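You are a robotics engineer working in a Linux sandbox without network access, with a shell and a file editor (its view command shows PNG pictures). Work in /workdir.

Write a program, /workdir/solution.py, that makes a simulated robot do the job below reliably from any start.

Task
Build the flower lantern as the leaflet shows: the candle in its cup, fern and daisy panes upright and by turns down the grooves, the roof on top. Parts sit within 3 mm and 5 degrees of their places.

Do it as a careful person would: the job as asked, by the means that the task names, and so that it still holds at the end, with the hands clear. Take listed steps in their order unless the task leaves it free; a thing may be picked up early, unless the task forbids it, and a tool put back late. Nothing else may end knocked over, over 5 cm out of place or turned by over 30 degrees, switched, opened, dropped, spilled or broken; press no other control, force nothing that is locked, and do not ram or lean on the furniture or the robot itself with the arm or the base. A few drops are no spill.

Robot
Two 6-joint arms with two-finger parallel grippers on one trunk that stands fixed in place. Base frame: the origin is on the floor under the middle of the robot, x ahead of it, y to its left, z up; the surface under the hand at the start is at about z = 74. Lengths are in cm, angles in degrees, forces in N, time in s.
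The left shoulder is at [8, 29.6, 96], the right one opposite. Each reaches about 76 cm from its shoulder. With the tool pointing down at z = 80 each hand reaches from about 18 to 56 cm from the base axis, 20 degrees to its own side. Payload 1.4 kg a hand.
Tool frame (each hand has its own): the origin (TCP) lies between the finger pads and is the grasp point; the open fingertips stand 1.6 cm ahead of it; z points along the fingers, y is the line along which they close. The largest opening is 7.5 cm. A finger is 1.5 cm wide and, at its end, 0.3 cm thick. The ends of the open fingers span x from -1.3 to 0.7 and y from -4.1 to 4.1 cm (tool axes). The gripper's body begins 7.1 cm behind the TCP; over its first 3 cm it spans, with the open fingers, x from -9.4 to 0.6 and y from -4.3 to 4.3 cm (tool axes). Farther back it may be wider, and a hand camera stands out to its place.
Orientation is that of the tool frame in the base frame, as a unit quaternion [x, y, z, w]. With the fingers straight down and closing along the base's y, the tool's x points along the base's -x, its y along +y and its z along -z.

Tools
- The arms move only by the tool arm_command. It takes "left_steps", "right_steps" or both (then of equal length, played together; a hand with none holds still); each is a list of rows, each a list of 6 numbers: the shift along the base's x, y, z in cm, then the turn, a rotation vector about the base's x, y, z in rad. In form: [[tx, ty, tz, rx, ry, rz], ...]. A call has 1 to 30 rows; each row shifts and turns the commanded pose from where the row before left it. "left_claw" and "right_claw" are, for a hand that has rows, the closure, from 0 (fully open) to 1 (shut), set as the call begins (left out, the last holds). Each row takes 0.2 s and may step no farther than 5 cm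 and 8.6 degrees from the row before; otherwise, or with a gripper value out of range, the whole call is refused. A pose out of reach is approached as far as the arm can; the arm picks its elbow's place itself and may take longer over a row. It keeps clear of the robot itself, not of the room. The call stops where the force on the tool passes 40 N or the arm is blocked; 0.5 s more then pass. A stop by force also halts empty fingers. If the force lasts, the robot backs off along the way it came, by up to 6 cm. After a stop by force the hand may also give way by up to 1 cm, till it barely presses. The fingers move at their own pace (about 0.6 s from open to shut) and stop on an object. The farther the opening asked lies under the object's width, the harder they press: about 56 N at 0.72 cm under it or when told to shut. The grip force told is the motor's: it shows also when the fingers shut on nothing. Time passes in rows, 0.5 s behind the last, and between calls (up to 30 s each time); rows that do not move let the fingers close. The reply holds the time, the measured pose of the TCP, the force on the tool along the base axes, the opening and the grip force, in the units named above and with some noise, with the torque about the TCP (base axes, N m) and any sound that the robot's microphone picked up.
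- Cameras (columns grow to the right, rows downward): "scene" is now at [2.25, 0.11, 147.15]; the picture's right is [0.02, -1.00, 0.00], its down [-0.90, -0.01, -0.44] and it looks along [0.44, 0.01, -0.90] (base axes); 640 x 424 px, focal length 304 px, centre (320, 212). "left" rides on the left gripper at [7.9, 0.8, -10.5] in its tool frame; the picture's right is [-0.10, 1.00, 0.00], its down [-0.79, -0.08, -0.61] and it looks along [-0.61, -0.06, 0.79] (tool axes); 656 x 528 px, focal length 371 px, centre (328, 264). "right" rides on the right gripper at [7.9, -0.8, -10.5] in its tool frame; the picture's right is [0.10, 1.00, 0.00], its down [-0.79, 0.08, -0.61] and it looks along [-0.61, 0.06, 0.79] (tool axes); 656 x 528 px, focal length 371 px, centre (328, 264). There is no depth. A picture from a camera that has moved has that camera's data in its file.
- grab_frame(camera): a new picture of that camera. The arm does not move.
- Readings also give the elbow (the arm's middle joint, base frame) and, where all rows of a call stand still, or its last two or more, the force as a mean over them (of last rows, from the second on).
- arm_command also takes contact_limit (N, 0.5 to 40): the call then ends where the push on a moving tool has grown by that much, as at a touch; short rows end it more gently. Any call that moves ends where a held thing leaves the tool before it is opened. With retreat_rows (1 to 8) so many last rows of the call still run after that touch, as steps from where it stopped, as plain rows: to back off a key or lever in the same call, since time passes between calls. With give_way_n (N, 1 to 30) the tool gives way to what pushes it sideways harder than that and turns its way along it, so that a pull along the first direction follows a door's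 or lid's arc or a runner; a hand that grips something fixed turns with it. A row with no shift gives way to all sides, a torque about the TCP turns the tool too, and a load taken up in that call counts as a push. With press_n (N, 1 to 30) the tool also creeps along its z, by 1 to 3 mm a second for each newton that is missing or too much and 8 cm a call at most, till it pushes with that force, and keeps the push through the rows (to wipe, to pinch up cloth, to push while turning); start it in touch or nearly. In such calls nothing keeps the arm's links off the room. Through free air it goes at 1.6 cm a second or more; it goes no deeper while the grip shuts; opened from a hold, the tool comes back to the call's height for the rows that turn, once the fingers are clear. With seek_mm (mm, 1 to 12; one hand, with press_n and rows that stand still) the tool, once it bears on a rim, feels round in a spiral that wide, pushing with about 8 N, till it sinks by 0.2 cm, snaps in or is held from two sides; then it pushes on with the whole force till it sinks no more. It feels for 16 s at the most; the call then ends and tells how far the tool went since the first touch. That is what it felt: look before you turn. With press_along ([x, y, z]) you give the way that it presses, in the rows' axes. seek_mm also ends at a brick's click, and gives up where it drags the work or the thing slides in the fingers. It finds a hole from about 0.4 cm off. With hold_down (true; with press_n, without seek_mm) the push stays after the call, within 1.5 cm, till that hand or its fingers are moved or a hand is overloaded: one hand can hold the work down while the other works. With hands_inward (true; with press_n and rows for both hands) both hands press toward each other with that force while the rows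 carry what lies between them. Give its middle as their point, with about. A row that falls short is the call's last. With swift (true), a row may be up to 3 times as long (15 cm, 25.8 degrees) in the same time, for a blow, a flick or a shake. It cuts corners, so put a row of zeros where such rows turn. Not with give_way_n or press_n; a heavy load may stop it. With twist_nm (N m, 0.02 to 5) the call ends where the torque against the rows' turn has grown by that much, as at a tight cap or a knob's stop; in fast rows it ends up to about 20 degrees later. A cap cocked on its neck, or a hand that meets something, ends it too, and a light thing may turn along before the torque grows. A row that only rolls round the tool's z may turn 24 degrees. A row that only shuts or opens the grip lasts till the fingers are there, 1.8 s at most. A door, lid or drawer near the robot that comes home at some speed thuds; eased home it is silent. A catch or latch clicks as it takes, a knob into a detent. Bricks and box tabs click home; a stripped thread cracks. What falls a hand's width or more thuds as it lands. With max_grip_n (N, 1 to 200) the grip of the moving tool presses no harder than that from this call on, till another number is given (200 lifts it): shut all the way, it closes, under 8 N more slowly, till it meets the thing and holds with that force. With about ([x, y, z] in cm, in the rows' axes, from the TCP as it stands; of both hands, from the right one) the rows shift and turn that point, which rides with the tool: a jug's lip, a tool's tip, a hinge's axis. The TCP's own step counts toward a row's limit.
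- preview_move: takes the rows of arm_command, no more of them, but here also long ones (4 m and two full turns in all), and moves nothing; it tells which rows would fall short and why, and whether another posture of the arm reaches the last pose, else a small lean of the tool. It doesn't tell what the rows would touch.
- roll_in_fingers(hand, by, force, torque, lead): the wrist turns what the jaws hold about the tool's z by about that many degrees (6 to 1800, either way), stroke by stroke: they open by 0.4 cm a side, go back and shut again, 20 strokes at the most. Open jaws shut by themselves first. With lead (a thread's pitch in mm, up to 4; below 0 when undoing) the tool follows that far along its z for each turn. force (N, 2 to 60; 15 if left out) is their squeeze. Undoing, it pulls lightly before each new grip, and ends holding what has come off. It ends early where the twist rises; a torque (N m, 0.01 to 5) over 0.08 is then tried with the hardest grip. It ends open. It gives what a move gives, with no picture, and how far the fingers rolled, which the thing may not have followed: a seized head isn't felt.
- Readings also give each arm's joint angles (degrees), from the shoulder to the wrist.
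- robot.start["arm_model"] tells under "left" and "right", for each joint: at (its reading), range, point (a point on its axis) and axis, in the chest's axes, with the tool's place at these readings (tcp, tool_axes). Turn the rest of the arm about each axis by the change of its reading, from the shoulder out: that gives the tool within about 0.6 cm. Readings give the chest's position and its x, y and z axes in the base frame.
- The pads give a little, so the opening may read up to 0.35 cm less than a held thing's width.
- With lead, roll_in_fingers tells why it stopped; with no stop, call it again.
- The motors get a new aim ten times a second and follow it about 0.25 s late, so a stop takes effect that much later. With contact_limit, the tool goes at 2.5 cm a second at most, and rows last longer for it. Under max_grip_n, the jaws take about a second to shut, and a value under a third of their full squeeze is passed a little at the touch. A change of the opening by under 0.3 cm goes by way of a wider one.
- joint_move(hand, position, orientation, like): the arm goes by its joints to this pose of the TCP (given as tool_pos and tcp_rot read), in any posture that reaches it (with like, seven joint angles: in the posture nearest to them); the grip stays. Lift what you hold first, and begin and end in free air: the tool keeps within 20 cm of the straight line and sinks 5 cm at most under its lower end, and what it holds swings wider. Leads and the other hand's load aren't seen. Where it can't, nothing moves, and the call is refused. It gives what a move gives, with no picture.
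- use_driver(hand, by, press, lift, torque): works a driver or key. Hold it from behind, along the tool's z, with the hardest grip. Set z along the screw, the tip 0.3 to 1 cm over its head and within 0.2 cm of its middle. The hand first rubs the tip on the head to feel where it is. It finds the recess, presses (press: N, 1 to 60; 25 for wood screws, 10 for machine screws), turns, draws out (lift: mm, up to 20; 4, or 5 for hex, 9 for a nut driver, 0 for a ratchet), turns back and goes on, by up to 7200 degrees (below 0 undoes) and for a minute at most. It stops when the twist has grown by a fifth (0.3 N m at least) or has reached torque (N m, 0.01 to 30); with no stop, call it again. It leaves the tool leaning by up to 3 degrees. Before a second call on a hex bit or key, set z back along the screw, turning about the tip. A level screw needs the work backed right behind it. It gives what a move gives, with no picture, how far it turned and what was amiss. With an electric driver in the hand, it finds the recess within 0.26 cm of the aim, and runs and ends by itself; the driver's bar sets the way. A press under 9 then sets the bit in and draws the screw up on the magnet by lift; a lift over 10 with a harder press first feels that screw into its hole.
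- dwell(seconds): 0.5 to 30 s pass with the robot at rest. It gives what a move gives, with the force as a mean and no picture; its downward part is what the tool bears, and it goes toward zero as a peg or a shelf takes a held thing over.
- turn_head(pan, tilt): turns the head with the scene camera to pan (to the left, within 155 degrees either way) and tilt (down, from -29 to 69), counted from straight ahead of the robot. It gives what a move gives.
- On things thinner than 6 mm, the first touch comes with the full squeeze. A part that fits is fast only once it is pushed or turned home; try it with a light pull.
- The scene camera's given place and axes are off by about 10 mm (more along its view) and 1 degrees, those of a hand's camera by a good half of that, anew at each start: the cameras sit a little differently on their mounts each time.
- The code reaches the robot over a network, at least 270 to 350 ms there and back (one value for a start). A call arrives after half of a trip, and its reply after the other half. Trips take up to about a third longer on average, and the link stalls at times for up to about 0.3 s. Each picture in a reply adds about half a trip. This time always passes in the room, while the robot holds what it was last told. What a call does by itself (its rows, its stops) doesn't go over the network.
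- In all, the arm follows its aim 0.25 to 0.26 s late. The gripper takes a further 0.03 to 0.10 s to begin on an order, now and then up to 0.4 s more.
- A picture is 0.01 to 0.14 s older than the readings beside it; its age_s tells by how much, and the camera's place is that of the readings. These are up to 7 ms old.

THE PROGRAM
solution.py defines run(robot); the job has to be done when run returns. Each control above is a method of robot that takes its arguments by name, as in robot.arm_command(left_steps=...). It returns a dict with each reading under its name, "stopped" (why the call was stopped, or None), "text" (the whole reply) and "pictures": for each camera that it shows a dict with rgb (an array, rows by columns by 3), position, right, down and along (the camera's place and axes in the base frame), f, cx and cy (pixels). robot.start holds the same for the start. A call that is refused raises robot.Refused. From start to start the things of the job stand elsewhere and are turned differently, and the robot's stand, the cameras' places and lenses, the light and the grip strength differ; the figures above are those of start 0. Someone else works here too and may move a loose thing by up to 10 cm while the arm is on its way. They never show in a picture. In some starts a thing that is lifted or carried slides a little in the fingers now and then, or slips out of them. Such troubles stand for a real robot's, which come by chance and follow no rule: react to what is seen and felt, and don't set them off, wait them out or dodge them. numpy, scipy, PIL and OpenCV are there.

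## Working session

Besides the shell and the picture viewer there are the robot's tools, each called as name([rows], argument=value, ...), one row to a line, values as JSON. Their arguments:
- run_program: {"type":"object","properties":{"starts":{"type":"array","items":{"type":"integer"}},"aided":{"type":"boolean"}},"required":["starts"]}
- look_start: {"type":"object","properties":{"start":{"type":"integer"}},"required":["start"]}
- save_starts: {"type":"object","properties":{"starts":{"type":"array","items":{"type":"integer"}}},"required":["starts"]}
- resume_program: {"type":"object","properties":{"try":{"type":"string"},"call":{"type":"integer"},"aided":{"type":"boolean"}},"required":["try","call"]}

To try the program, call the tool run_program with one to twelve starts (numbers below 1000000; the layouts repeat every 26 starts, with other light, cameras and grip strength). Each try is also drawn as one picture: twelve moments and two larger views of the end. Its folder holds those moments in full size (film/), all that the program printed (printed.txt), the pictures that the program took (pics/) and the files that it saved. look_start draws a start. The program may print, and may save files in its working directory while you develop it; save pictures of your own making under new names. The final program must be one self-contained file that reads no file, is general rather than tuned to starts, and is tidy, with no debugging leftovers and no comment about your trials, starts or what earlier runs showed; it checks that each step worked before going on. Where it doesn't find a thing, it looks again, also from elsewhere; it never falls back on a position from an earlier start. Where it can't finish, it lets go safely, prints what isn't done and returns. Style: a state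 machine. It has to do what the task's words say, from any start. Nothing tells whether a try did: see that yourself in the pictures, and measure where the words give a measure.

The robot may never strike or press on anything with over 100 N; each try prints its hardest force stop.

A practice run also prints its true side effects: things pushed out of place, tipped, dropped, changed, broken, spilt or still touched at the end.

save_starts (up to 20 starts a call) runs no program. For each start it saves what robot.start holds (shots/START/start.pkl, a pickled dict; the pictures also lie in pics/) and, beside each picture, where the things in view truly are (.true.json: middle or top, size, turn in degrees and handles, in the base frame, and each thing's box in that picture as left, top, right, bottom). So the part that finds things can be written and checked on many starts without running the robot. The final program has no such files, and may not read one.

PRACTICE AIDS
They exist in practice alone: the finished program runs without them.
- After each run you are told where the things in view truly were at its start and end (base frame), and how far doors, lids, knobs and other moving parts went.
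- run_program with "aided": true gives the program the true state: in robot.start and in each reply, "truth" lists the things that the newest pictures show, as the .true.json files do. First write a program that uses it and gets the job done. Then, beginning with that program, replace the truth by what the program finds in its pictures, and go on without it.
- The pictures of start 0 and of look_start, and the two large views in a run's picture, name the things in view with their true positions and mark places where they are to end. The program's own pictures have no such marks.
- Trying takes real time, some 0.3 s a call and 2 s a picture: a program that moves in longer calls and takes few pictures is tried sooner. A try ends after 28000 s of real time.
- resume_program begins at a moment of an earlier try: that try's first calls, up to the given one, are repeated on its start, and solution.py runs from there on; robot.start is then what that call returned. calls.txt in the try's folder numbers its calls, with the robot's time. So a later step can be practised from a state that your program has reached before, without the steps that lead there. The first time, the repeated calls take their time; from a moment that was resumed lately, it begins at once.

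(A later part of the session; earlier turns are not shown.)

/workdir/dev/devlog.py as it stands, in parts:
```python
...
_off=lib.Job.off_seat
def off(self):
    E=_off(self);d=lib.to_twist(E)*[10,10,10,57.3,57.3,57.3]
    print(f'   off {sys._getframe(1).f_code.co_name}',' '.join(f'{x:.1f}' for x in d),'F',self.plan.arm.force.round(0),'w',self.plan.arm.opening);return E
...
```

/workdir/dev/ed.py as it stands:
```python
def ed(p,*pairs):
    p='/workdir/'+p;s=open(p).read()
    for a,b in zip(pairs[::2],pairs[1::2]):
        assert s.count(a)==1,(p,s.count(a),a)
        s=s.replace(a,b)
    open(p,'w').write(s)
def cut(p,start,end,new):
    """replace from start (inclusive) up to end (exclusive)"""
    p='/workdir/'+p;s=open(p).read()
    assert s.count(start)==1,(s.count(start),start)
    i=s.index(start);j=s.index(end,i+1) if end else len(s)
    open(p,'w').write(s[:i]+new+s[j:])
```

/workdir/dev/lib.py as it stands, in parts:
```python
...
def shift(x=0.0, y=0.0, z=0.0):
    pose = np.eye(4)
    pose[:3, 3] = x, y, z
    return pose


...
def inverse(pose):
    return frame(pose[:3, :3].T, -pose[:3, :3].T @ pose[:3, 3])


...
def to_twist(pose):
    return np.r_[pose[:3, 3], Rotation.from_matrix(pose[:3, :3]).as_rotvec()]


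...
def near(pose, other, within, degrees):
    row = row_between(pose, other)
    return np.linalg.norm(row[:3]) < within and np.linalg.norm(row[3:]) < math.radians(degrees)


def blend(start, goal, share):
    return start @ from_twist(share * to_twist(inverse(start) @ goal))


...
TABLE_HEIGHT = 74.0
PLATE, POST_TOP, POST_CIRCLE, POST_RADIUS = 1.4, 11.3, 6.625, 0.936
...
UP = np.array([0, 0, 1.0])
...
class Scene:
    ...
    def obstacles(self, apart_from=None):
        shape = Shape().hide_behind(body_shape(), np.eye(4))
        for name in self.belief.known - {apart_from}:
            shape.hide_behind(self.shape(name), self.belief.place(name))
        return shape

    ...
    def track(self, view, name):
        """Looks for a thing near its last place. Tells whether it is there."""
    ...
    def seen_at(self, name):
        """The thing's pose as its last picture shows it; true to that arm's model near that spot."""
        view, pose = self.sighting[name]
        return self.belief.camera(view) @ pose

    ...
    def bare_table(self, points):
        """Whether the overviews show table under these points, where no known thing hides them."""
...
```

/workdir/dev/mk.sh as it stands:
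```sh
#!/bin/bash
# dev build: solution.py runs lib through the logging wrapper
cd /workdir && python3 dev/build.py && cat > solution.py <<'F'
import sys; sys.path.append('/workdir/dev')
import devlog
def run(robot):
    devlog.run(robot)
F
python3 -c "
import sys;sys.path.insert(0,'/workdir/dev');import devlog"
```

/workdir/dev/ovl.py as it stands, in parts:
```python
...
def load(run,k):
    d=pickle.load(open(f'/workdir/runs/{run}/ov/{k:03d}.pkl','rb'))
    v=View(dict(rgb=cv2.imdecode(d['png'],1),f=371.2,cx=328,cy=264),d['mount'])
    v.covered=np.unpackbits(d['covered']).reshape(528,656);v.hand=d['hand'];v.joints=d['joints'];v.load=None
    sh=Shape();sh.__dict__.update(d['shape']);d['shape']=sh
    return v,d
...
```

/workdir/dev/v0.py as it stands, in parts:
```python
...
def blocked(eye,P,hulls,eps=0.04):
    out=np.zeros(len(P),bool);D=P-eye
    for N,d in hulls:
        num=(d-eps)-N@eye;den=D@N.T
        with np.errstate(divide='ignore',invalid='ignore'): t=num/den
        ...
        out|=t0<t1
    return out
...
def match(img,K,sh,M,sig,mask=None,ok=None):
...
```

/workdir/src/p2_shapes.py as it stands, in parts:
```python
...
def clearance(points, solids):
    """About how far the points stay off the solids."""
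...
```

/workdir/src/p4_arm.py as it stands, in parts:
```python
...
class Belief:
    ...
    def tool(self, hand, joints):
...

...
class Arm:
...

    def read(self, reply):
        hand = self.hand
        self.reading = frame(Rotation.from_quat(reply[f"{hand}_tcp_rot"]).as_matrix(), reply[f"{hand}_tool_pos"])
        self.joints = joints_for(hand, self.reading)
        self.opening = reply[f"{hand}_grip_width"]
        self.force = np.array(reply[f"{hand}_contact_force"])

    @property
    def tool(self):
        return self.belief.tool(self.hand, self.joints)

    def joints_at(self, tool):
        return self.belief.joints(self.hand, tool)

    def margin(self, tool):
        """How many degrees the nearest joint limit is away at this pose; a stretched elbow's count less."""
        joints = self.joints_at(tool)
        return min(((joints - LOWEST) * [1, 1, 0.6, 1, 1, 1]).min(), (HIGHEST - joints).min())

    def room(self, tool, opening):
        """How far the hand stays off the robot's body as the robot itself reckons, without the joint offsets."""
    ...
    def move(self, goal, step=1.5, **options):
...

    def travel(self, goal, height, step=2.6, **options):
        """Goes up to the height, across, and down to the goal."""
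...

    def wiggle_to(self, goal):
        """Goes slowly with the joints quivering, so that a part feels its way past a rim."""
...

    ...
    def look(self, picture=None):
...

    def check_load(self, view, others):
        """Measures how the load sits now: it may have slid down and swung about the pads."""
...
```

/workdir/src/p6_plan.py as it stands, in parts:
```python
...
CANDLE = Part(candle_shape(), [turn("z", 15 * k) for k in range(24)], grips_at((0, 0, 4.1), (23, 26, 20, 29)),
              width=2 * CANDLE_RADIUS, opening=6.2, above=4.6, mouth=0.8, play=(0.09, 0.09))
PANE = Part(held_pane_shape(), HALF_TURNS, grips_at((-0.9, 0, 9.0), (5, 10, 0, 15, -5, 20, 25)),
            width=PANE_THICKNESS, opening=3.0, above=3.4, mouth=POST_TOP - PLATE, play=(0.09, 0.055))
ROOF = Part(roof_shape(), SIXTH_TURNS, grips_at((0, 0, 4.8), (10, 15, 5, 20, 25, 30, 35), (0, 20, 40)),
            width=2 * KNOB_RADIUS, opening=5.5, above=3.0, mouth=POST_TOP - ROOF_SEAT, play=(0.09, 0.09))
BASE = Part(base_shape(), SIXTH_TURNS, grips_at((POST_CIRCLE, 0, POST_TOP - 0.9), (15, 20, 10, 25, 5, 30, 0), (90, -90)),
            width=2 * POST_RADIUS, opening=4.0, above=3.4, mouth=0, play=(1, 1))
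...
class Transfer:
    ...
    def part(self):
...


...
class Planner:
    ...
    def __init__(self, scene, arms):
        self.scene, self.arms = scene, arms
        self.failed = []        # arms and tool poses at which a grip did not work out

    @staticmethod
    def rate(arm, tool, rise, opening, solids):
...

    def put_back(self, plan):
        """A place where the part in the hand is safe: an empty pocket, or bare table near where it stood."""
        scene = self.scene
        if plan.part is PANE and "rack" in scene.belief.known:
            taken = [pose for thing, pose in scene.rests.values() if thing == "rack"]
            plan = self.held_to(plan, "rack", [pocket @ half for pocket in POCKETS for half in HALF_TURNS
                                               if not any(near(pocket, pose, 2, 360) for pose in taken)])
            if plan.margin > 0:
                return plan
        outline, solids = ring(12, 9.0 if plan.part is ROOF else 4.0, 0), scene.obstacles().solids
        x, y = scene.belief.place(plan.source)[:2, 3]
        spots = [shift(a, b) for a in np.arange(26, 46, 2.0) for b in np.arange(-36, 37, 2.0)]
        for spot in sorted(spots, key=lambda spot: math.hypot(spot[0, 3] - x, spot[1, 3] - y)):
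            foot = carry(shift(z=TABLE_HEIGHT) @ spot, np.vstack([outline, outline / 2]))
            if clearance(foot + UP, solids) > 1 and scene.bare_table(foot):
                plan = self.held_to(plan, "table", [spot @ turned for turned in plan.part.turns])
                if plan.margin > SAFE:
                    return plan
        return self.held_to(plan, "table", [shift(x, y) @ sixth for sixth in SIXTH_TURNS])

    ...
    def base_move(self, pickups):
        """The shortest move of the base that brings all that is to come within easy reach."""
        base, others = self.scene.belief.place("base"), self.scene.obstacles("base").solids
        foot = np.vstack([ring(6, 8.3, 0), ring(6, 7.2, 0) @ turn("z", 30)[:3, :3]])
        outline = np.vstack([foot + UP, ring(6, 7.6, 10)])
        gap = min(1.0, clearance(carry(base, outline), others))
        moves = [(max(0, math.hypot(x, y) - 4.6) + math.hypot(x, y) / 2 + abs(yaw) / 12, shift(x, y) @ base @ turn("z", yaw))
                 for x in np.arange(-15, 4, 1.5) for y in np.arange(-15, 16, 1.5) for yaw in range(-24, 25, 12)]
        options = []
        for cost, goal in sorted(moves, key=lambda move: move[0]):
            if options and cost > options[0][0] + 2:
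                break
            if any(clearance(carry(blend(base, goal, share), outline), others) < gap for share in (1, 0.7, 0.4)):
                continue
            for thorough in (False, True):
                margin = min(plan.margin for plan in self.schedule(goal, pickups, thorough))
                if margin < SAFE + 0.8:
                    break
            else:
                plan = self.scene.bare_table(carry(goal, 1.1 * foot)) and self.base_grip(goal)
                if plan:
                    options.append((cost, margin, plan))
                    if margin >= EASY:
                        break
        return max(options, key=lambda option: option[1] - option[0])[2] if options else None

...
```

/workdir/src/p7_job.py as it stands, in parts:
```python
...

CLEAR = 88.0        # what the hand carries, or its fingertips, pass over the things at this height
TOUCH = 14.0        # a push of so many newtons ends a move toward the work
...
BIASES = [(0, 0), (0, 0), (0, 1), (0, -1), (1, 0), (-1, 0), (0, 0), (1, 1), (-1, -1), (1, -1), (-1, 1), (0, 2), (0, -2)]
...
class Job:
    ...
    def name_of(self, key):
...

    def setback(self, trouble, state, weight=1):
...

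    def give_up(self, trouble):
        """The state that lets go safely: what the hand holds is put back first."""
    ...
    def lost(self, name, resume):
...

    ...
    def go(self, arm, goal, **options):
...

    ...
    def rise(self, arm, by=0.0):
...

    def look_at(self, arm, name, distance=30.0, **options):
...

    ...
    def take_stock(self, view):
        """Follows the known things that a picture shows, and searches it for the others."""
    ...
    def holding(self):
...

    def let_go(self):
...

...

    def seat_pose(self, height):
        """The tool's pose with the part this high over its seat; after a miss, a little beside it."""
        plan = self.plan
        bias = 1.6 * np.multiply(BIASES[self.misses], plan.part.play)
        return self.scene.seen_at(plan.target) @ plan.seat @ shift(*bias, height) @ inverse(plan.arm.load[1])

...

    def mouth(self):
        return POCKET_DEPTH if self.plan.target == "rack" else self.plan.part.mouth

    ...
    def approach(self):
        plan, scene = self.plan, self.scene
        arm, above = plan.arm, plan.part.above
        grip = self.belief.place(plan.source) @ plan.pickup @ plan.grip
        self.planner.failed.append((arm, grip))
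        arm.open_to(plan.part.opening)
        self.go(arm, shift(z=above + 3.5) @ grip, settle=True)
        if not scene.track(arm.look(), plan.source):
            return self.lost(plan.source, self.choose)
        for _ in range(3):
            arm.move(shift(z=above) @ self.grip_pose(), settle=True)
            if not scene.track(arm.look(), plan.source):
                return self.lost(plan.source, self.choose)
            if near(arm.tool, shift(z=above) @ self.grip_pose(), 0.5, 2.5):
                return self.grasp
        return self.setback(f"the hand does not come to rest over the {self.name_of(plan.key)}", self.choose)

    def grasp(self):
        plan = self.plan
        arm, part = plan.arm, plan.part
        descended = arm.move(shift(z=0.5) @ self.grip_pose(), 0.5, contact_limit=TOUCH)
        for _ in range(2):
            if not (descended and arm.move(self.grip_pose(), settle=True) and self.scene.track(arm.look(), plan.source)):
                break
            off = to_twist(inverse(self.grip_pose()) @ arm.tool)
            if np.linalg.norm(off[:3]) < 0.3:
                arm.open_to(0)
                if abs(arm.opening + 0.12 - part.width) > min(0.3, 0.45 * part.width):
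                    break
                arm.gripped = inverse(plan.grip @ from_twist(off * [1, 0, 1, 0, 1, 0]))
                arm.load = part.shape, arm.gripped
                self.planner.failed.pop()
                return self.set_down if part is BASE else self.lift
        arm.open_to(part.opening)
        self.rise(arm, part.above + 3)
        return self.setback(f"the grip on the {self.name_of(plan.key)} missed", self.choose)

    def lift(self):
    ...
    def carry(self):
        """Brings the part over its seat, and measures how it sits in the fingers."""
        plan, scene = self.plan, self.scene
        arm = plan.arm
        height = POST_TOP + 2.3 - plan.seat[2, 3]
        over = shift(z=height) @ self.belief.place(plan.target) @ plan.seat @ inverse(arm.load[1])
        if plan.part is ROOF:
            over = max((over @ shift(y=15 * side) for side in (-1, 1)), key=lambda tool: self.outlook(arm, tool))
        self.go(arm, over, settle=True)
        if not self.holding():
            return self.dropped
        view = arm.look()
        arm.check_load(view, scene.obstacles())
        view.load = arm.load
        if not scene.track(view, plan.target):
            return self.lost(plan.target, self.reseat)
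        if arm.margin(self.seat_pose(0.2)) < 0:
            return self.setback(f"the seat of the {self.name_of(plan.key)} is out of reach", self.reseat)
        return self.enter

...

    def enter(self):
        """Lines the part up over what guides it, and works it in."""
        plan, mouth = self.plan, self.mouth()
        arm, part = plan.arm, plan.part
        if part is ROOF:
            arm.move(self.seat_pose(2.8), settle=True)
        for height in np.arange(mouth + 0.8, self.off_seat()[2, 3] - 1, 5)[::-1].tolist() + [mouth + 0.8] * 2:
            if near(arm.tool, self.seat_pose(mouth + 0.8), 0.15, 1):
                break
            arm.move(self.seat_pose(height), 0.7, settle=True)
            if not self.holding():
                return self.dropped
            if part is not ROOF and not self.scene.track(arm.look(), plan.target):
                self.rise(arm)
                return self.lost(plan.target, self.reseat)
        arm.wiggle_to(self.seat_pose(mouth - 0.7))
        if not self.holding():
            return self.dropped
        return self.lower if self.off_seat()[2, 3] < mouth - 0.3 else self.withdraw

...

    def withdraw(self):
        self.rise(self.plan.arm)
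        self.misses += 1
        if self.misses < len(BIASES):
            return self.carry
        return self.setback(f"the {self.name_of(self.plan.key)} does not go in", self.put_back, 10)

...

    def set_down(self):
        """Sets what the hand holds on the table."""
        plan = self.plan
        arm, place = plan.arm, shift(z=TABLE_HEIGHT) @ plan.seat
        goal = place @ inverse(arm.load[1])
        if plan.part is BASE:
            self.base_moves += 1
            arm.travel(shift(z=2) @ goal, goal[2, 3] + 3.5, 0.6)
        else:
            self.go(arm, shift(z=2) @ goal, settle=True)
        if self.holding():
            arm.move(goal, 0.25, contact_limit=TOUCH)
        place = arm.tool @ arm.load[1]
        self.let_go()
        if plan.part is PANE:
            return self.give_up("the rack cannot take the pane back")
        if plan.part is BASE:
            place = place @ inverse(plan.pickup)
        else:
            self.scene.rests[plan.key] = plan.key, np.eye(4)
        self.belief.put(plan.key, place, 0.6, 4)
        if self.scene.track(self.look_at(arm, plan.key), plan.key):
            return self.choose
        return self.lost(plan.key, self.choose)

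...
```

```bash
cd /workdir/dev; python3 - <<'E'
from ed import *
ed('src/p4_arm.py','''    @property
    def slide(self):
        """How far the load has slid toward the fingertips."""
        return (inverse(self.load[1]) - inverse(self.gripped))[2, 3]

''','')
ed('src/p6_plan.py','opening=6.2','opening=5.4',
'''        self.failed = []        # arms and tool poses at which a grip did not work out
''','''        self.failed = []        # arms and tool poses at which a grip did not work out
        self.blocked = []       # places on the table at which a thing could not be set down
''',
'''        for spot in sorted(spots, key=lambda spot: math.hypot(spot[0, 3] - x, spot[1, 3] - y)):
            foot = carry(shift(z=TABLE_HEIGHT) @ spot, np.vstack([outline, outline / 2]))
            if clearance(foot + UP, solids) > 1 and scene.bare_table(foot):
''','''        for spot in sorted(spots, key=lambda spot: math.hypot(spot[0, 3] - x, spot[1, 3] - y)):
            foot = carry(shift(z=TABLE_HEIGHT) @ spot, np.vstack([outline, outline / 2]))
            if self.is_free(spot) and clearance(foot + UP, solids) > 1 and scene.bare_table(foot):
''',
'''    def put_back(self, plan):
        """A place where the part in the hand is safe: an empty pocket, or bare table near where it stood."""
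        scene = self.scene
''','''    def is_free(self, spot):
        return all(math.dist(spot[:2, 3], place[:2, 3]) > 4 for place in self.blocked)

    def put_back(self, plan):
        """A place where the part in the hand is safe: an empty pocket, or bare table near where it stood."""
        scene = self.scene
        if plan.part is BASE:
            return replace(plan, seat=shift(z=-TABLE_HEIGHT) @ scene.belief.place("base") @ plan.pickup)
''',
'''            if any(clearance(carry(blend(base, goal, share), outline), others) < gap for share in (1, 0.7, 0.4)):
                continue
''','''            way = (blend(base, goal, share) for share in (1, 0.7, 0.4))
            if not self.is_free(goal) or any(clearance(carry(pose, outline), others) < gap for pose in way):
                continue
''')
ed('src/p7_job.py','CLEAR = 88.0 ','CLEAR = 88.5 ')
cut('src/p7_job.py','    def seat_pose(self, height):','    def mouth(self):','''    def seat(self):
        """Where the part is to rest; after a miss, a little beside that."""
        bias = 1.6 * np.multiply(BIASES[self.misses], self.plan.part.play)
        return self.scene.seen_at(self.plan.target) @ self.plan.seat @ shift(*bias)

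    def seat_pose(self, height, aside=(0, 0)):
        """The tool's pose with the part this high over its seat."""
        return self.seat() @ shift(*aside, height) @ inverse(self.plan.arm.load[1])

    def off_seat(self):
        """The part's place, seen from its seat."""
        return (inverse(self.seat()) @ self.plan.arm.tool @ self.plan.arm.load[1])[:3, 3]

''')
ed('src/p7_job.py','''over the {self.name_of(plan.key)}", self.choose)''','''over the {self.name_of(plan.key)}", self.review)''',
'''missed", self.choose)
''','''missed", self.review)

    def review(self):
        """Looks whether other things have come to stand in the way."""
        self.take_stock(self.look_at(self.plan.arm, self.plan.source, 36))
        return self.choose
''',
'''        height = POST_TOP + 2.3 - plan.seat[2, 3]
''','''        height = POST_TOP + (3.2 if plan.part is ROOF else 2.3) - plan.seat[2, 3]
''',
'''        arm.check_load(view, scene.obstacles())
        view.load = arm.load
''','''        if not arm.check_load(view, scene.obstacles()):
            return self.setback(f"the {self.name_of(plan.key)} has shifted in the fingers", self.put_back, 10)
''',
'''self.reseat)
        return self.enter
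''','''self.reseat)
        return self.line_up
''')
cut('src/p7_job.py','    def enter(self):','    def withdraw(self):','''    def line_up(self):
        """Brings the part to rest just over what guides it."""
        plan, last = self.plan, self.mouth() + 0.8
        arm, height = plan.arm, self.off_seat()[2]
        heights = [height] if plan.part is ROOF else np.arange(last, height - 1, 5)[::-1]
        for height in (*heights, last, last):
            if near(arm.tool, self.seat_pose(last), 0.15, 1):
                break
            arrived = arm.move(self.seat_pose(height), 0.9, settle=True)
            if not self.holding():
                return self.dropped
            if not arrived:
                return self.withdraw
            if plan.part is not ROOF and not self.scene.track(arm.look(), plan.target):
                self.rise(arm)
                return self.lost(plan.target, self.reseat)
        return self.enter

    def enter(self):
        """Works the part in. Where it bears on the rim and skids aside, it is slid back."""
        mouth, aside = self.mouth(), np.zeros(2)
        for _ in range(3):
            self.plan.arm.wiggle_to(self.seat_pose(mouth - 0.7, aside))
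            if not self.holding():
                return self.dropped
            off = self.off_seat()
            if np.hypot(*off[:2]) > 0.8:
                break
            if off[2] < mouth - 0.3:
                return self.lower
            aside = np.clip(aside - off[:2], -0.6, 0.6)
        return self.withdraw

    def lower(self):
        """Slides the part down until it rests, and lets go."""
        arm, before = self.plan.arm, math.inf
        while 0.2 < (left := self.off_seat()[2]) < before - 0.15 and self.holding():
            arm.move(self.seat_pose(max(left - 3.5, -0.25)), 0.5, contact_limit=TOUCH)
            before = left
        if left > 1.5 and self.holding():
            return self.withdraw
        self.let_go()
        return self.verify

''')
cut('src/p7_job.py','    def set_down(self):','        if plan.part is PANE:\n            return self.give_up("the rack','''    def set_down(self):
        """Sets what the hand holds on the table, and lets go only where it has come down."""
        plan = self.plan
        arm, place = plan.arm, shift(z=TABLE_HEIGHT) @ plan.seat
        over, measured = shift(z=3) @ place @ inverse(arm.load[1]), True
        if plan.part is BASE:
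            self.base_moves += 1
            arm.travel(over, over[2, 3] + 0.5, 0.6)
        elif self.go(arm, over, settle=True) and self.holding():
            measured = arm.check_load(arm.look(), self.scene.obstacles())
        if self.holding():
            arm.move(shift(z=-0.3) @ place @ inverse(arm.load[1]), 0.25, contact_limit=TOUCH)
        place = arm.tool @ arm.load[1]
        if self.holding() and measured and place[2, 3] > TABLE_HEIGHT + 0.6 and len(self.planner.blocked) < 6:
            self.planner.blocked.append(place @ inverse(plan.pickup) if plan.part is BASE else place)
            self.rise(arm, 3)
            return self.setback(f"the {self.name_of(plan.key)} does not come down on the table", self.put_back)
        self.let_go()
''')
ed('dev/devlog.py',"""    E=_off(self);d=lib.to_twist(E)*""","""    E=_off(self);d=lib.to_twist(lib.inverse(self.seat())@self.plan.arm.tool@self.plan.arm.load[1])*""")
E
cat > sumry.py <<'E'
import sys,re,glob
for pat in sys.argv[1:]:
  for r in sorted(glob.glob(f'/workdir/runs/{pat}*')):
    try: L=open(r+'/log.txt').read().split('\n')
    except OSError: continue
    out='';state='';held=None;ev=[];last={}
    for i,l in enumerate(L):
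        if l.startswith('PLAN'): w=l.split();out+=f' {w[1][0]}{w[2][0]}{w[8]}:';held={'candle':'candle','roof':'roof','base':'base'}.get(w[4],'pane')
        elif re.match(r'[A-Z_]+ call',l):
            state=l.split()[0];t=l.split()[3];real=l.split()[4];out+=dict(WITHDRAW='w',LOWER='L',SURVEY='S',PUT_BACK='P',REVIEW='R',DROPPED='D',SET_DOWN='T').get(state,'')
        elif 'off enter' in l: out+='.'
        elif l[:1].isupper(): ev.append(f'{i}:{l[:70]}')
        elif 'check_load' in l:
            w=l.split()
            if float(w[-4])<-2 or float(w[3][1:])<.66: ev.append(f'{i}:slide {held} {w[3]} x{w[-6]} z{w[-4]} r{w[-2]}')
        elif 'STOP' in l: ev.append(f'{i}:{state} stop '+l.split('): ')[-1][:30])
        elif 'TRUE' in l:
            inhand=state in('LIFT','CARRY','LINE_UP','ENTER','LOWER','WITHDRAW','SET_DOWN') and held in l
            if not inhand and not(held=='base' and state=='SET_DOWN') and 'pane [' not in l: ev.append(f'{i}:{state} {l.strip()[5:]}')
    print(r.split('/')[-1],t,real,out);[print('     ',e) for e in ev[:14] if 'is built' not in e]
E
python3 sumry.py 018_start5 018_start11; bash mk.sh
```

```text
018_start5 t693 real1108 S cr23:..L rl20:..L rr10:..L rl10:..w..L rl20:..L rl10:..L rr5:..L rr10:DS rr10:..LS rr10:..L
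      2:SURVEY pane stand [37.8, 10.8, 75.2] y-92.0 t0
      34:GRASP battery candle [32.8, -25.5, 77.2] y-21.0 t1
      67:slide pane s0.81 x-0.4 z-3.2 r0.7
      275:CARRY stop the held thing left the tool; 
      279:The roof has slipped out of the fingers.
      288:The roof is not where it was.
      305:slide roof s0.18 x0.9 z-2.2 r0.3
      308:ENTER lantern base [34.7, -2.9, 79.6] y-176.0 t0
      309:ENTER battery candle [34.6, -3.0, 78.6] y-21.0 t0
      317:ENTER pane stand [37.5, 12.2, 75.2] y-92.0 t0
      320:ENTER lantern base [34.6, -2.2, 79.6] y-175.0 t0
      321:ENTER battery candle [34.6, -2.3, 78.6] y-21.0 t0
      329:ENTER pane stand [37.4, 12.9, 75.2] y-92.0 t0
      335:ENTER pane stand [37.4, 13.1, 75.2] y-92.0 t0
018_start11 t770 real1231 S cl10: cr10: cl10: cl29:..L rl5:..L rl10:..L rl5:..L rl10:..L rl5:..L rl5:..w..L rl10:..w..w..L
      48:GRASP stop the force on the tool changed 
      50:The grip on the candle missed.
      59:The grip on the candle missed.
      66:GRASP stop the force on the tool changed 
      68:The grip on the candle missed.
```

```bash
cd /workdir; ls dev/hook.py 2>&1
```

```text
ls: cannot access 'dev/hook.py': No such file or directory
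```

run_program(starts=[19,20,23,28], aided=true)

```text
start 19: the program ran to its end; ended at 722 s after 274 calls; force stops 0; side effects: none; picture: runs/019_start19/film.png
truly, at the start (base frame, cm): lantern base middle [28.4, -12.2, 79.6], turned 175.0 degrees; battery candle middle [20.5, -25.6, 77.2], turned -57.0 degrees; fern pane middle [24.6, 11.7, 79.6], turned -96.0 degrees; daisy pane middle [24.0, 3.8, 79.6], turned -96.0 degrees; fern pane middle [30.1, 3.1, 79.6], turned -96.0 degrees; daisy pane middle [31.0, 11.0, 79.6], turned -96.0 degrees; fern pane middle [36.9, 10.4, 79.6], turned -96.0 degrees; daisy pane middle [36.0, 2.4, 79.6], turned -96.0 degrees; lantern roof middle [34.6, -30.4, 76.7], turned -88.0 degrees; pane stand middle [30.4, 7.1, 75.2], turned -96.0 degrees; leaflet middle [54.7, -12.4, 87.3], turned -90.0 degrees; letter k block middle [26.0, 31.0, 75.2], turned -85.0 degrees; letter a block middle [33.0, 31.0, 75.2], turned -87.0 degrees; locking wedge middle [26.0, 37.5, 75.0], turned -90.0 degrees; letter s block middle [33.5, 37.5, 75.2], turned -95.0 degrees; daisy block middle [40.6, 35.5, 75.2], turned -88.0 degrees
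truly, at the end (base frame, cm): lantern base middle [28.4, -12.2, 79.6], turned 175.0 degrees; battery candle middle [28.3, -12.2, 78.6], turned 101.0 degrees; daisy pane middle [23.2, -14.6, 80.4], turned -65.0 degrees; fern pane middle [27.8, -18.0, 80.4], turned 175.0 degrees; fern pane middle [33.6, -9.8, 80.4], turned -64.0 degrees; daisy pane middle [29.0, -6.5, 80.4], turned 175.0 degrees; lantern roof middle [28.3, -12.3, 87.3], turned -5.0 degrees; locking wedge middle [26.0, 37.5, 75.0], turned -90.0 degrees; type chase middle [35.0, 52.0, 74.7], turned -90.0 degrees; letter s block middle [33.5, 37.5, 75.2], turned -95.0 degrees; letter k block middle [26.0, 31.0, 75.2], turned -85.0 degrees; letter a block middle [33.0, 31.0, 75.2], turned -87.0 degrees; daisy block middle [40.6, 35.5, 75.2], turned -88.0 degrees; leaflet middle [54.7, 52.0, 87.3], turned -90.0 degrees
The grip on the candle missed.
The grip on the candle missed.
The lantern is built.

start 20: the program ran to its end; ended at 1190 s after 442 calls; force stops 0; side effects: none; picture: runs/019_start20/film.png
truly, at the start (base frame, cm): lantern base middle [47.6, -2.2, 79.6], turned 164.0 degrees; battery candle middle [36.4, -18.8, 77.2], turned -156.0 degrees; fern pane middle [41.3, 24.1, 79.6], turned -75.0 degrees; daisy pane middle [43.6, 16.4, 79.6], turned -75.0 degrees; fern pane middle [49.6, 18.0, 79.6], turned -75.0 degrees; daisy pane middle [47.6, 25.7, 79.6], turned -75.0 degrees; fern pane middle [53.3, 27.2, 79.6], turned -75.0 degrees; daisy pane middle [55.4, 19.5, 79.6], turned -75.0 degrees; lantern roof middle [48.3, -21.8, 76.7], turned -92.0 degrees; locking wedge middle [41.0, 47.5, 75.0], turned -90.0 degrees; letter k block middle [41.0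, 41.0, 75.2], turned -85.0 degrees; letter s block middle [48.5, 47.5, 75.2], turned -95.0 degrees; letter a block middle [48.0, 41.0, 75.2], turned -87.0 degrees; type chase middle [50.0, 62.0, 74.7], turned -90.0 degrees; daisy block middle [55.6, 45.5, 75.2], turned -88.0 degrees; pane stand middle [48.5, 21.8, 75.2], turned -75.0 degrees
truly, at the end (base frame, cm): lantern base middle [38.1, 1.8, 79.6], turned 138.0 degrees; battery candle middle [38.2, 1.7, 78.6], turned -153.0 degrees; fern pane middle [41.9, 6.2, 80.4], turned -42.0 degrees; daisy pane middle [34.4, -2.5, 80.4], turned -42.0 degrees; fern pane middle [40.0, -3.6, 80.4], turned 19.0 degrees; daisy pane middle [36.4, 7.2, 80.4], turned 18.0 degrees; fern pane middle [32.5, 3.1, 80.4], turned -102.0 degrees; daisy pane middle [43.8, 0.7, 80.4], turned -101.0 degrees; lantern roof middle [38.2, 1.8, 87.3], turned -102.0 degrees; locking wedge middle [41.0, 47.5, 75.0], turned -90.0 degrees; letter k block middle [41.0, 41.0, 75.2], turned -85.0 degrees; letter s block middle [48.5, 47.5, 75.2], turned -95.0 degrees; letter a block middle [48.0, 41.0, 75.2], turned -87.0 degrees; corrugated card middle [29.4, -77.5, 75.4], turned -90.0 degrees; type chase middle [50.0, 62.0, 74.7], turned -90.0 degrees; white blotter middle [37.6, -77.5, 75.3], turned -90.0 degrees
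The candle does not go in.
The lantern is built.

start 23: the program ran to its end; ended at 1548 s after 570 calls; force stops 2, the hardest at 40 N; side effects: none; picture: runs/019_start23/film.png
truly, at the start (base frame, cm): lantern base middle [45.8, -4.9, 79.6], turned -39.0 degrees; battery candle middle [49.4, -21.0, 77.2], turned 135.0 degrees; fern pane middle [27.3, 10.0, 79.6], turned -44.0 degrees; daisy pane middle [33.2, 4.6, 79.6], turned -44.0 degrees; fern pane middle [37.6, 9.1, 79.6], turned -44.0 degrees; daisy pane middle [31.8, 14.6, 79.6], turned -44.0 degrees; fern pane middle [35.9, 18.9, 79.6], turned -44.0 degrees; daisy pane middle [41.7, 13.3, 79.6], turned -44.0 degrees; lantern roof middle [63.3, -14.9, 76.7], turned -46.0 degrees; pane stand middle [34.6, 11.7, 75.2], turned -44.0 degrees; letter a block middle [19.1, 27.6, 75.2], turned -42.0 degrees; daisy block middle [21.3, 36.1, 75.2], turned -43.0 degrees; leaflet middle [64.1, 13.7, 87.3], turned -46.0 degrees; leaflet middle [19.6, 57.7, 87.3], turned -45.0 degrees; type chase middle [5.7, 43.8, 74.7], turned -45.0 degrees
truly, at the end (base frame, cm): lantern base middle [44.4, -6.1, 79.6], turned -39.0 degrees; battery candle middle [44.5, -6.0, 78.6], turned 170.0 degrees; fern pane middle [50.1, -7.1, 80.4], turned -99.0 degrees; daisy pane middle [33.0, 4.3, 79.6], turned -44.0 degrees; fern pane middle [40.9, -10.6, 80.4], turned -39.0 degrees; daisy pane middle [31.5, 14.3, 79.6], turned -44.0 degrees; fern pane middle [35.8, 18.8, 79.6], turned -44.0 degrees; daisy pane middle [41.6, 13.2, 79.6], turned -44.0 degrees; lantern roof middle [63.3, -14.9, 76.7], turned -46.0 degrees; leaflet middle [19.6, 57.7, 87.3], turned -45.0 degrees; daisy block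 middle [21.3, 36.1, 75.2], turned -43.0 degrees; letter s block middle [14.8, 32.5, 75.2], turned -50.0 degrees; type chase middle [5.7, 43.8, 74.7], turned -45.0 degrees; letter a block middle [19.1, 27.6, 75.2], turned -42.0 degrees; letter k block middle [14.1, 22.6, 75.2], turned -40.0 degrees; fern block middle [-2.8, 60.2, 75.2], turned -43.0 degrees
The base is not where it was.
The rack is not where it was.
The rack is not where it was.
The grip on the fern pane missed.
The rack is not where it was.
The grip on the fern pane missed.
The grip on the fern pane missed.
The rack is not where it was.
The grip on the fern pane missed.
The rack is not where it was.
The rack is not where it was.
The grip on the fern pane missed.
The grip on the fern pane missed.
The grip on the fern pane missed.
The rack is not where it was.
The grip on the fern pane missed.
The rack is not where it was.
The grip on the fern pane missed.
The rack is not where it was.
The grip on the fern pane missed.
The rack is not where it was.
The grip on the fern pane missed.
The grip on the fern pane missed.
The grip on the fern pane missed.
The rack is not where it was.
The rack is not where it was.
The rack is not where it was.
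The grip on the fern pane missed.
The rack is not where it was.
The grip on the fern pane missed.
The grip on the fern pane missed.
The grip on the fern pane missed.
The rack is not where it was.
The rack is not where it was.
The rack is not where it was.
The grip on the fern pane missed.
The rack is not where it was.
The rack is not where it was.
The rack is not where it was.
The grip on the fern pane missed.
The rack is not where it was.
Not done, as the rack is not where it was. Not in place: daisy pane, daisy pane, fern pane, daisy pane, roof.

start 28: the program ran to its end; ended at 698 s after 275 calls; force stops 0; side effects: none; picture: runs/019_start28/film.png
truly, at the start (base frame, cm): lantern base middle [43.0, 2.9, 79.6], turned -85.0 degrees; battery candle middle [29.5, -8.1, 77.2], turned 93.0 degrees; fern pane middle [35.5, 25.0, 79.6], turned -72.0 degrees; daisy pane middle [38.3, 17.5, 79.6], turned -72.0 degrees; fern pane middle [44.2, 19.5, 79.6], turned -72.0 degrees; daisy pane middle [41.7, 27.0, 79.6], turned -72.0 degrees; fern pane middle [47.3, 28.9, 79.6], turned -72.0 degrees; daisy pane middle [49.8, 21.3, 79.6], turned -72.0 degrees; lantern roof middle [40.5, -21.5, 76.7], turned -76.0 degrees; pane stand middle [42.8, 23.2, 75.2], turned -72.0 degrees; letter k block middle [36.0, 46.0, 75.2], turned -85.0 degrees; letter a block middle [43.0, 46.0, 75.2], turned -87.0 degrees; leaflet middle [64.7, 3.0, 87.3], turned -90.0 degrees; letter s block middle [43.5, 52.5, 75.2], turned -95.0 degrees; daisy block middle [50.6, 50.5, 75.2], turned -88.0 degrees
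truly, at the end (base frame, cm): lantern base middle [39.0, 4.6, 79.6], turned -95.0 degrees; battery candle middle [39.0, 4.5, 78.6], turned 146.0 degrees; fern pane middle [36.5, 9.8, 80.4], turned 25.0 degrees; daisy pane middle [42.3, 9.3, 80.4], turned -35.0 degrees; fern pane middle [44.7, 4.1, 80.4], turned -95.0 degrees; daisy pane middle [33.3, 5.2, 80.4], turned -95.0 degrees; fern pane middle [35.6, 0.0, 80.4], turned -35.0 degrees; daisy pane middle [41.4, -0.6, 80.4], turned 25.0 degrees; lantern roof middle [39.0, 4.6, 87.3], turned -35.0 degrees; corrugated card middle [24.4, -72.5, 75.4], turned -90.0 degrees; white blotter middle [32.6, -72.5, 75.3], turned -90.0 degrees; felt pad middle [40.8, -72.5, 75.4], turned -90.0 degrees; pane stand middle [42.5, 23.1, 75.2], turned -72.0 degrees; top board middle [49.0, -72.5, 75.8], turned -90.0 degrees
The lantern is built.
```

```bash
cd /workdir/dev; python3 sumry.py 019_ | cut -c1-250; grep -v "^  \[" ../runs/019_start19/log.txt | sed -n 1,50p | cut -c1-160
```

```text
019_start19 t716 real1002 S cr15:R cr15:PT cr23:R cr23:.L rl15:...L rr5:.L rr10:.L rr5:.L rr10:.L rr5:.Lw.Lw.Lw.Lw.L rr10:.L
      37:The grip on the candle missed.
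      68:The grip on the candle missed.
      250:GRASP pane stand [30.2, 7.1, 75.2] y-96.0 t0
      288:slide pane s0.81 x3.0 z-3.8 r0.1
      301:LOWER stop the force on the tool changed 
      319:LOWER stop the force on the tool changed 
      336:LOWER stop the force on the tool changed 
      352:LOWER stop the force on the tool changed 
019_start20 t1183 real1673 S cr23:...w...w...w...w...w...w...w...w...w...w...w...w...wPT cl23:...w...w...w.L br15:T rl5:.L rl20:.L rl5:...w...w...L rl10:...w.L rl5:.L rl20:...L rr10:.L
      234:The candle does not go in.
      238:slide candle s0.64 x0.0 z0.4 r-1.1
019_start23 t1541 real2159 S cr23:...w..L bl15:S br15:T rr25:.L rl25:...w...w.L rl15:S rl5:S rl15:R rl5:S rl15:R rl5:R rl15:S rl5:R rl15:S rl5:S rl15:R rl5:R rl15:R rl5:S rl15:R rl5:S rl15:R rl5:S rl15:R rl5:S rl15:R rl5:R rl15:R rl5:S rl15:S rl5:S r
      23:SORT_PANES stop the arm was blocked; the comma
      25:SORT_PANES stop the force on the tool passed i
      82:APPROACH stop the force on the tool passed i
      86:The base is not where it was.
      121:GRASP pane stand [34.4, 11.5, 75.2] y-44.0 t0
      126:slide pane s0.81 x-1.3 z-4.4 r0.8
      185:slide pane s0.70 x1.2 z-2.5 r1.7
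      239:The rack is not where it was.
      255:The rack is not where it was.
      274:The grip on the fern pane missed.
      288:The rack is not where it was.
      307:The grip on the fern pane missed.
      323:The grip on the fern pane missed.
      337:The rack is not where it was.
019_start28 t691 real1015 S cl23:...w...w...w...w...w.L bl15:T rl5:...w.L rl20:.L rl5:.L rl5:.L rl5:.L rl20:.L rr10:.L
      332:GRASP pane stand [42.6, 23.1, 75.2] y-72.0 t0
WAKE call 0 t0 real0
SURVEY call 2 t8 real8
  search l roof none
  search l candle none
  search l candle none
  search r candle none
SORT_PANES call 11 t42 real58
CHOOSE call 20 t68 real91
PLAN candle right key candle groove None tilt 15 margin 6.0
APPROACH call 20 t68 real94
GRASP call 26 t89 real114
The grip on the candle missed.
REVIEW call 31 t101 real125
CHOOSE call 33 t104 real132
PLAN candle right key candle groove None tilt 15 margin 6.0
APPROACH call 33 t104 real134
GRASP call 38 t120 real149
LIFT call 42 t129 real158
    TRUE battery candle [20.7, -25.6, 79.7] y-57.0 t1
PUT_BACK call 43 t131 real160
SET_DOWN call 43 t131 real160
    TRUE battery candle [42.2, -14.5, 82.1] y76.0 t0
    TRUE battery candle [42.0, -14.6, 79.5] y76.0 t0
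    move True True [-0.2 -0.1 -3.4  0.1  0.4  0. ] sag [ 0.8  0.2  4.2 -0.1 -0.3 -0.1]
    TRUE battery candle [42.0, -14.6, 77.2] y76.0 t0
CHOOSE call 51 t153 real188
PLAN candle right key candle groove None tilt 23 margin 6.0
APPROACH call 51 t153 real189
GRASP call 56 t164 real200
    move True True [-5.1 -2.3 -1.7 -0.4  1.1  0.1] sag [ 4.4  1.1  4.1  0.3 -1.1 -0.3]
The grip on the candle missed.
REVIEW call 61 t176 real212
CHOOSE call 63 t178 real217
PLAN candle right key candle groove None tilt 23 margin 6.0
APPROACH call 63 t178 real219
    move True True [ 4.1  0.6  0.7  0.2 -0.8 -0.2] sag [ 1.   0.6  3.6  0.1 -0.4 -0.1]
GRASP call 68 t192 real233
LIFT call 72 t203 real244
    TRUE battery candle [42.0, -14.5, 79.7] y76.0 t0
CARRY call 73 t204 real246
    TRUE battery candle [28.5, -12.0, 90.9] y102.0 t0
LINE_UP call 75 t209 real255
   off line_up 1.3 -1.8 124.4 -0.1 -0.4 0.6 F [0. 0. 0.] w 3.57
    TRUE battery candle [28.3, -12.3, 84.9] y101.0 t1
    TRUE battery candle [28.2, -12.2, 80.0] y101.0 t1
ENTER call 79 t219 real270
    TRUE battery candle [28.3, -12.2, 78.6] y101.0 t1
   off enter -0.9 -0.4 1.5 -0.0 0.1 -0.1 F [0. 1. 0.] w 3.57
LOWER call 80 t225 real275
   off lower -0.9 -0.4 1.5 -0.0 0.1 -0.1 F [0. 1. 0.] w 3.57
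```

```bash
cd /workdir/dev; grep -E "off enter|PLAN|offsets|STOP" ../runs/019_start20/log.txt | sed -n 1,70p | cut -c1-120
```

```text
PLAN candle right key candle groove None tilt 23 margin 6.0
   off enter 4.4 2.1 8.7 0.6 -1.0 0.1 F [ 0. -0.  2.] w 3.61
   off enter 3.4 1.0 8.5 0.8 -1.7 0.0 F [1. 0. 1.] w 3.61
   off enter 2.9 0.7 8.6 0.7 -1.9 0.2 F [-0.  0.  1.] w 3.61
   off enter 3.2 2.0 8.2 0.4 -0.8 0.3 F [ 0. -1.  0.] w 3.61
   off enter 3.7 1.0 8.1 0.6 -1.5 0.1 F [-1. -1.  1.] w 3.61
   off enter 3.2 0.9 8.3 0.7 -1.9 0.1 F [ 1. -1.  1.] w 3.61
   off enter 2.1 0.0 8.4 0.1 -0.7 -0.2 F [ 0. -0.  2.] w 3.61
   off enter 2.3 -0.1 8.2 0.1 -1.1 -0.2 F [-1. -0.  1.] w 3.61
   off enter 1.6 0.8 8.5 0.0 -1.3 -0.2 F [ 1. -0.  1.] w 3.61
   off enter 1.6 1.5 8.2 0.3 -0.6 0.1 F [-0. -0.  1.] w 3.61
   off enter 3.4 0.6 8.2 0.3 -1.1 0.1 F [-0. -0.  2.] w 3.61
   off enter 2.8 0.8 8.2 0.5 -1.7 -0.1 F [-1. -0.  1.] w 3.61
   off enter 3.7 0.6 8.3 0.4 -0.8 -0.0 F [-3. -0.  0.] w 3.61
   off enter 4.0 1.3 8.4 0.6 -1.5 -0.2 F [1. 0. 1.] w 3.61
   off enter 3.1 0.5 8.1 0.5 -1.8 -0.3 F [1. 0. 2.] w 3.61
   off enter 5.0 0.5 8.2 0.4 -0.9 -0.1 F [-1. -0.  2.] w 3.61
   off enter 4.2 1.9 8.2 0.7 -1.8 -0.1 F [-0. -1.  1.] w 3.61
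   off enter 3.8 1.3 8.2 0.7 -1.9 -0.3 F [0. 2. 1.] w 3.61
   off enter 3.4 1.0 8.1 0.4 -0.7 -0.2 F [0. 0. 1.] w 3.61
   off enter 2.8 1.1 8.2 0.5 -1.2 -0.2 F [0. 0. 0.] w 3.61
   off enter 1.6 -0.2 8.1 0.5 -1.5 -0.0 F [-2. -0. -0.] w 3.61
   off enter 3.6 2.8 8.1 0.3 -0.8 0.2 F [ 1. -0.  2.] w 3.61
   off enter 3.9 1.4 8.4 0.6 -1.4 0.1 F [3. 1. 2.] w 3.61
   off enter 3.4 0.4 8.1 0.9 -1.8 -0.1 F [0. 0. 2.] w 3.61
   off enter 2.6 0.1 8.2 0.1 -0.7 -0.1 F [ 1. -1.  2.] w 3.61
   off enter 2.4 -1.1 8.2 0.1 -1.3 -0.2 F [ 1. -0.  0.] w 3.61
   off enter 2.1 0.0 7.7 0.1 -1.4 -0.4 F [-2. -2.  1.] w 3.61
   off enter 3.9 2.6 8.1 0.5 -0.8 0.1 F [0. 1. 2.] w 3.61
   off enter 3.9 2.0 8.2 0.6 -1.5 0.2 F [-0.  0.  2.] w 3.61
   off enter 3.7 0.8 8.4 0.8 -1.9 0.0 F [1. 0. 1.] w 3.61
   off enter 3.9 2.1 8.2 0.4 -1.0 -0.2 F [-3. -1.  1.] w 3.61
   off enter 5.1 1.6 8.3 0.9 -1.9 -0.2 F [-1.  0.  2.] w 3.61
   off enter 2.3 1.9 8.1 1.1 -1.9 -0.3 F [-1. -1.  2.] w 3.61
   off enter 3.2 1.6 8.7 0.3 -0.9 -0.0 F [-0.  0.  2.] w 3.61
   off enter 2.9 1.5 8.6 0.5 -1.5 -0.2 F [1. 1. 2.] w 3.61
   off enter 2.1 1.1 8.4 0.9 -1.7 -0.1 F [-0.  1.  1.] w 3.61
   off enter 5.1 0.8 9.0 0.1 -1.2 -0.1 F [-0.  0.  1.] w 3.61
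   off enter 4.3 2.0 8.8 0.3 -2.0 -0.2 F [1. 1. 1.] w 3.61
   off enter 4.0 -0.1 8.9 0.4 -2.1 -0.2 F [1. 2. 2.] w 3.61
PLAN candle left key candle groove None tilt 23 margin 6.0
   off enter 4.5 -1.0 9.3 0.2 -0.9 -0.1 F [ 3. -2.  0.] w 3.58
   off enter 2.6 -0.1 8.9 0.1 -1.4 -0.5 F [ 0. -0.  1.] w 3.58
   off enter -0.3 -0.4 8.2 -0.0 -1.2 -0.4 F [ 1.  0. -1.] w 3.58
   off enter 4.0 1.9 9.1 0.1 -1.1 -0.0 F [-1.  0. -0.] w 3.58
   off enter 3.8 0.3 8.7 0.5 -1.7 0.0 F [ 1. -1.  0.] w 3.58
   off enter 1.3 0.3 8.5 0.5 -1.6 -0.1 F [-1.  0.  1.] w 3.58
   off enter 4.0 1.0 8.9 0.2 -1.0 0.1 F [-1.  0.  1.] w 3.58
   off enter 3.8 0.8 8.7 0.4 -1.7 -0.0 F [ 0. -1.  1.] w 3.58
   off enter 3.0 1.0 8.7 0.8 -1.8 -0.1 F [ 1. -1.  3.] w 3.58
   off enter 0.1 0.2 3.7 0.1 -0.2 0.2 F [0. 0. 0.] w 3.58
PLAN base right key base groove None tilt 15 margin 6.0
PLAN rack left key 0 groove 1 tilt 5 margin 6.0
   off enter 0.4 0.4 94.4 -0.1 -0.1 -0.0 F [ 1.  0. -0.] w 0.28
PLAN rack left key 3 groove 5 tilt 20 margin 6.0
   off enter 0.2 0.9 91.2 0.1 -0.0 0.1 F [-1.  2. -1.] w 0.32
PLAN rack left key 4 groove 3 tilt 5 margin 6.0
   off enter 0.6 2.0 99.1 0.6 -0.5 0.1 F [ 1. -1.  4.] w 0.3
   off enter 0.9 1.2 99.1 1.0 -0.3 -0.0 F [-2.  1.  1.] w 0.3
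   off enter 0.0 1.4 99.3 1.3 -0.4 -0.0 F [ 0. -0.  2.] w 0.3
   off enter -0.2 2.0 98.9 0.7 -0.3 0.0 F [-1. -0.  3.] w 0.3
   off enter 0.3 1.5 98.9 1.0 -0.4 0.2 F [-1.  2.  3.] w 0.3
   off enter 1.1 1.0 99.0 1.3 -0.5 0.2 F [-0.  0.  4.] w 0.3
   off enter -0.1 0.9 99.2 0.6 -0.3 0.1 F [-0.  0.  3.] w 0.3
   off enter 0.3 0.8 99.3 0.8 -0.3 0.2 F [ 0. -1.  4.] w 0.3
   off enter 0.1 -0.8 93.5 0.2 -0.3 0.1 F [ 0. -0.  1.] w 0.3
PLAN rack left key 1 groove 4 tilt 10 margin 6.0
   off enter 2.8 0.5 98.8 0.1 -1.0 0.0 F [ 1. -0.  2.] w 0.31
   off enter 2.4 0.1 98.3 0.2 -1.2 0.1 F [0. 0. 2.] w 0.31
   off enter -1.2 0.4 97.7 0.0 -0.9 0.3 F [ 1. -0. -0.] w 0.31
```

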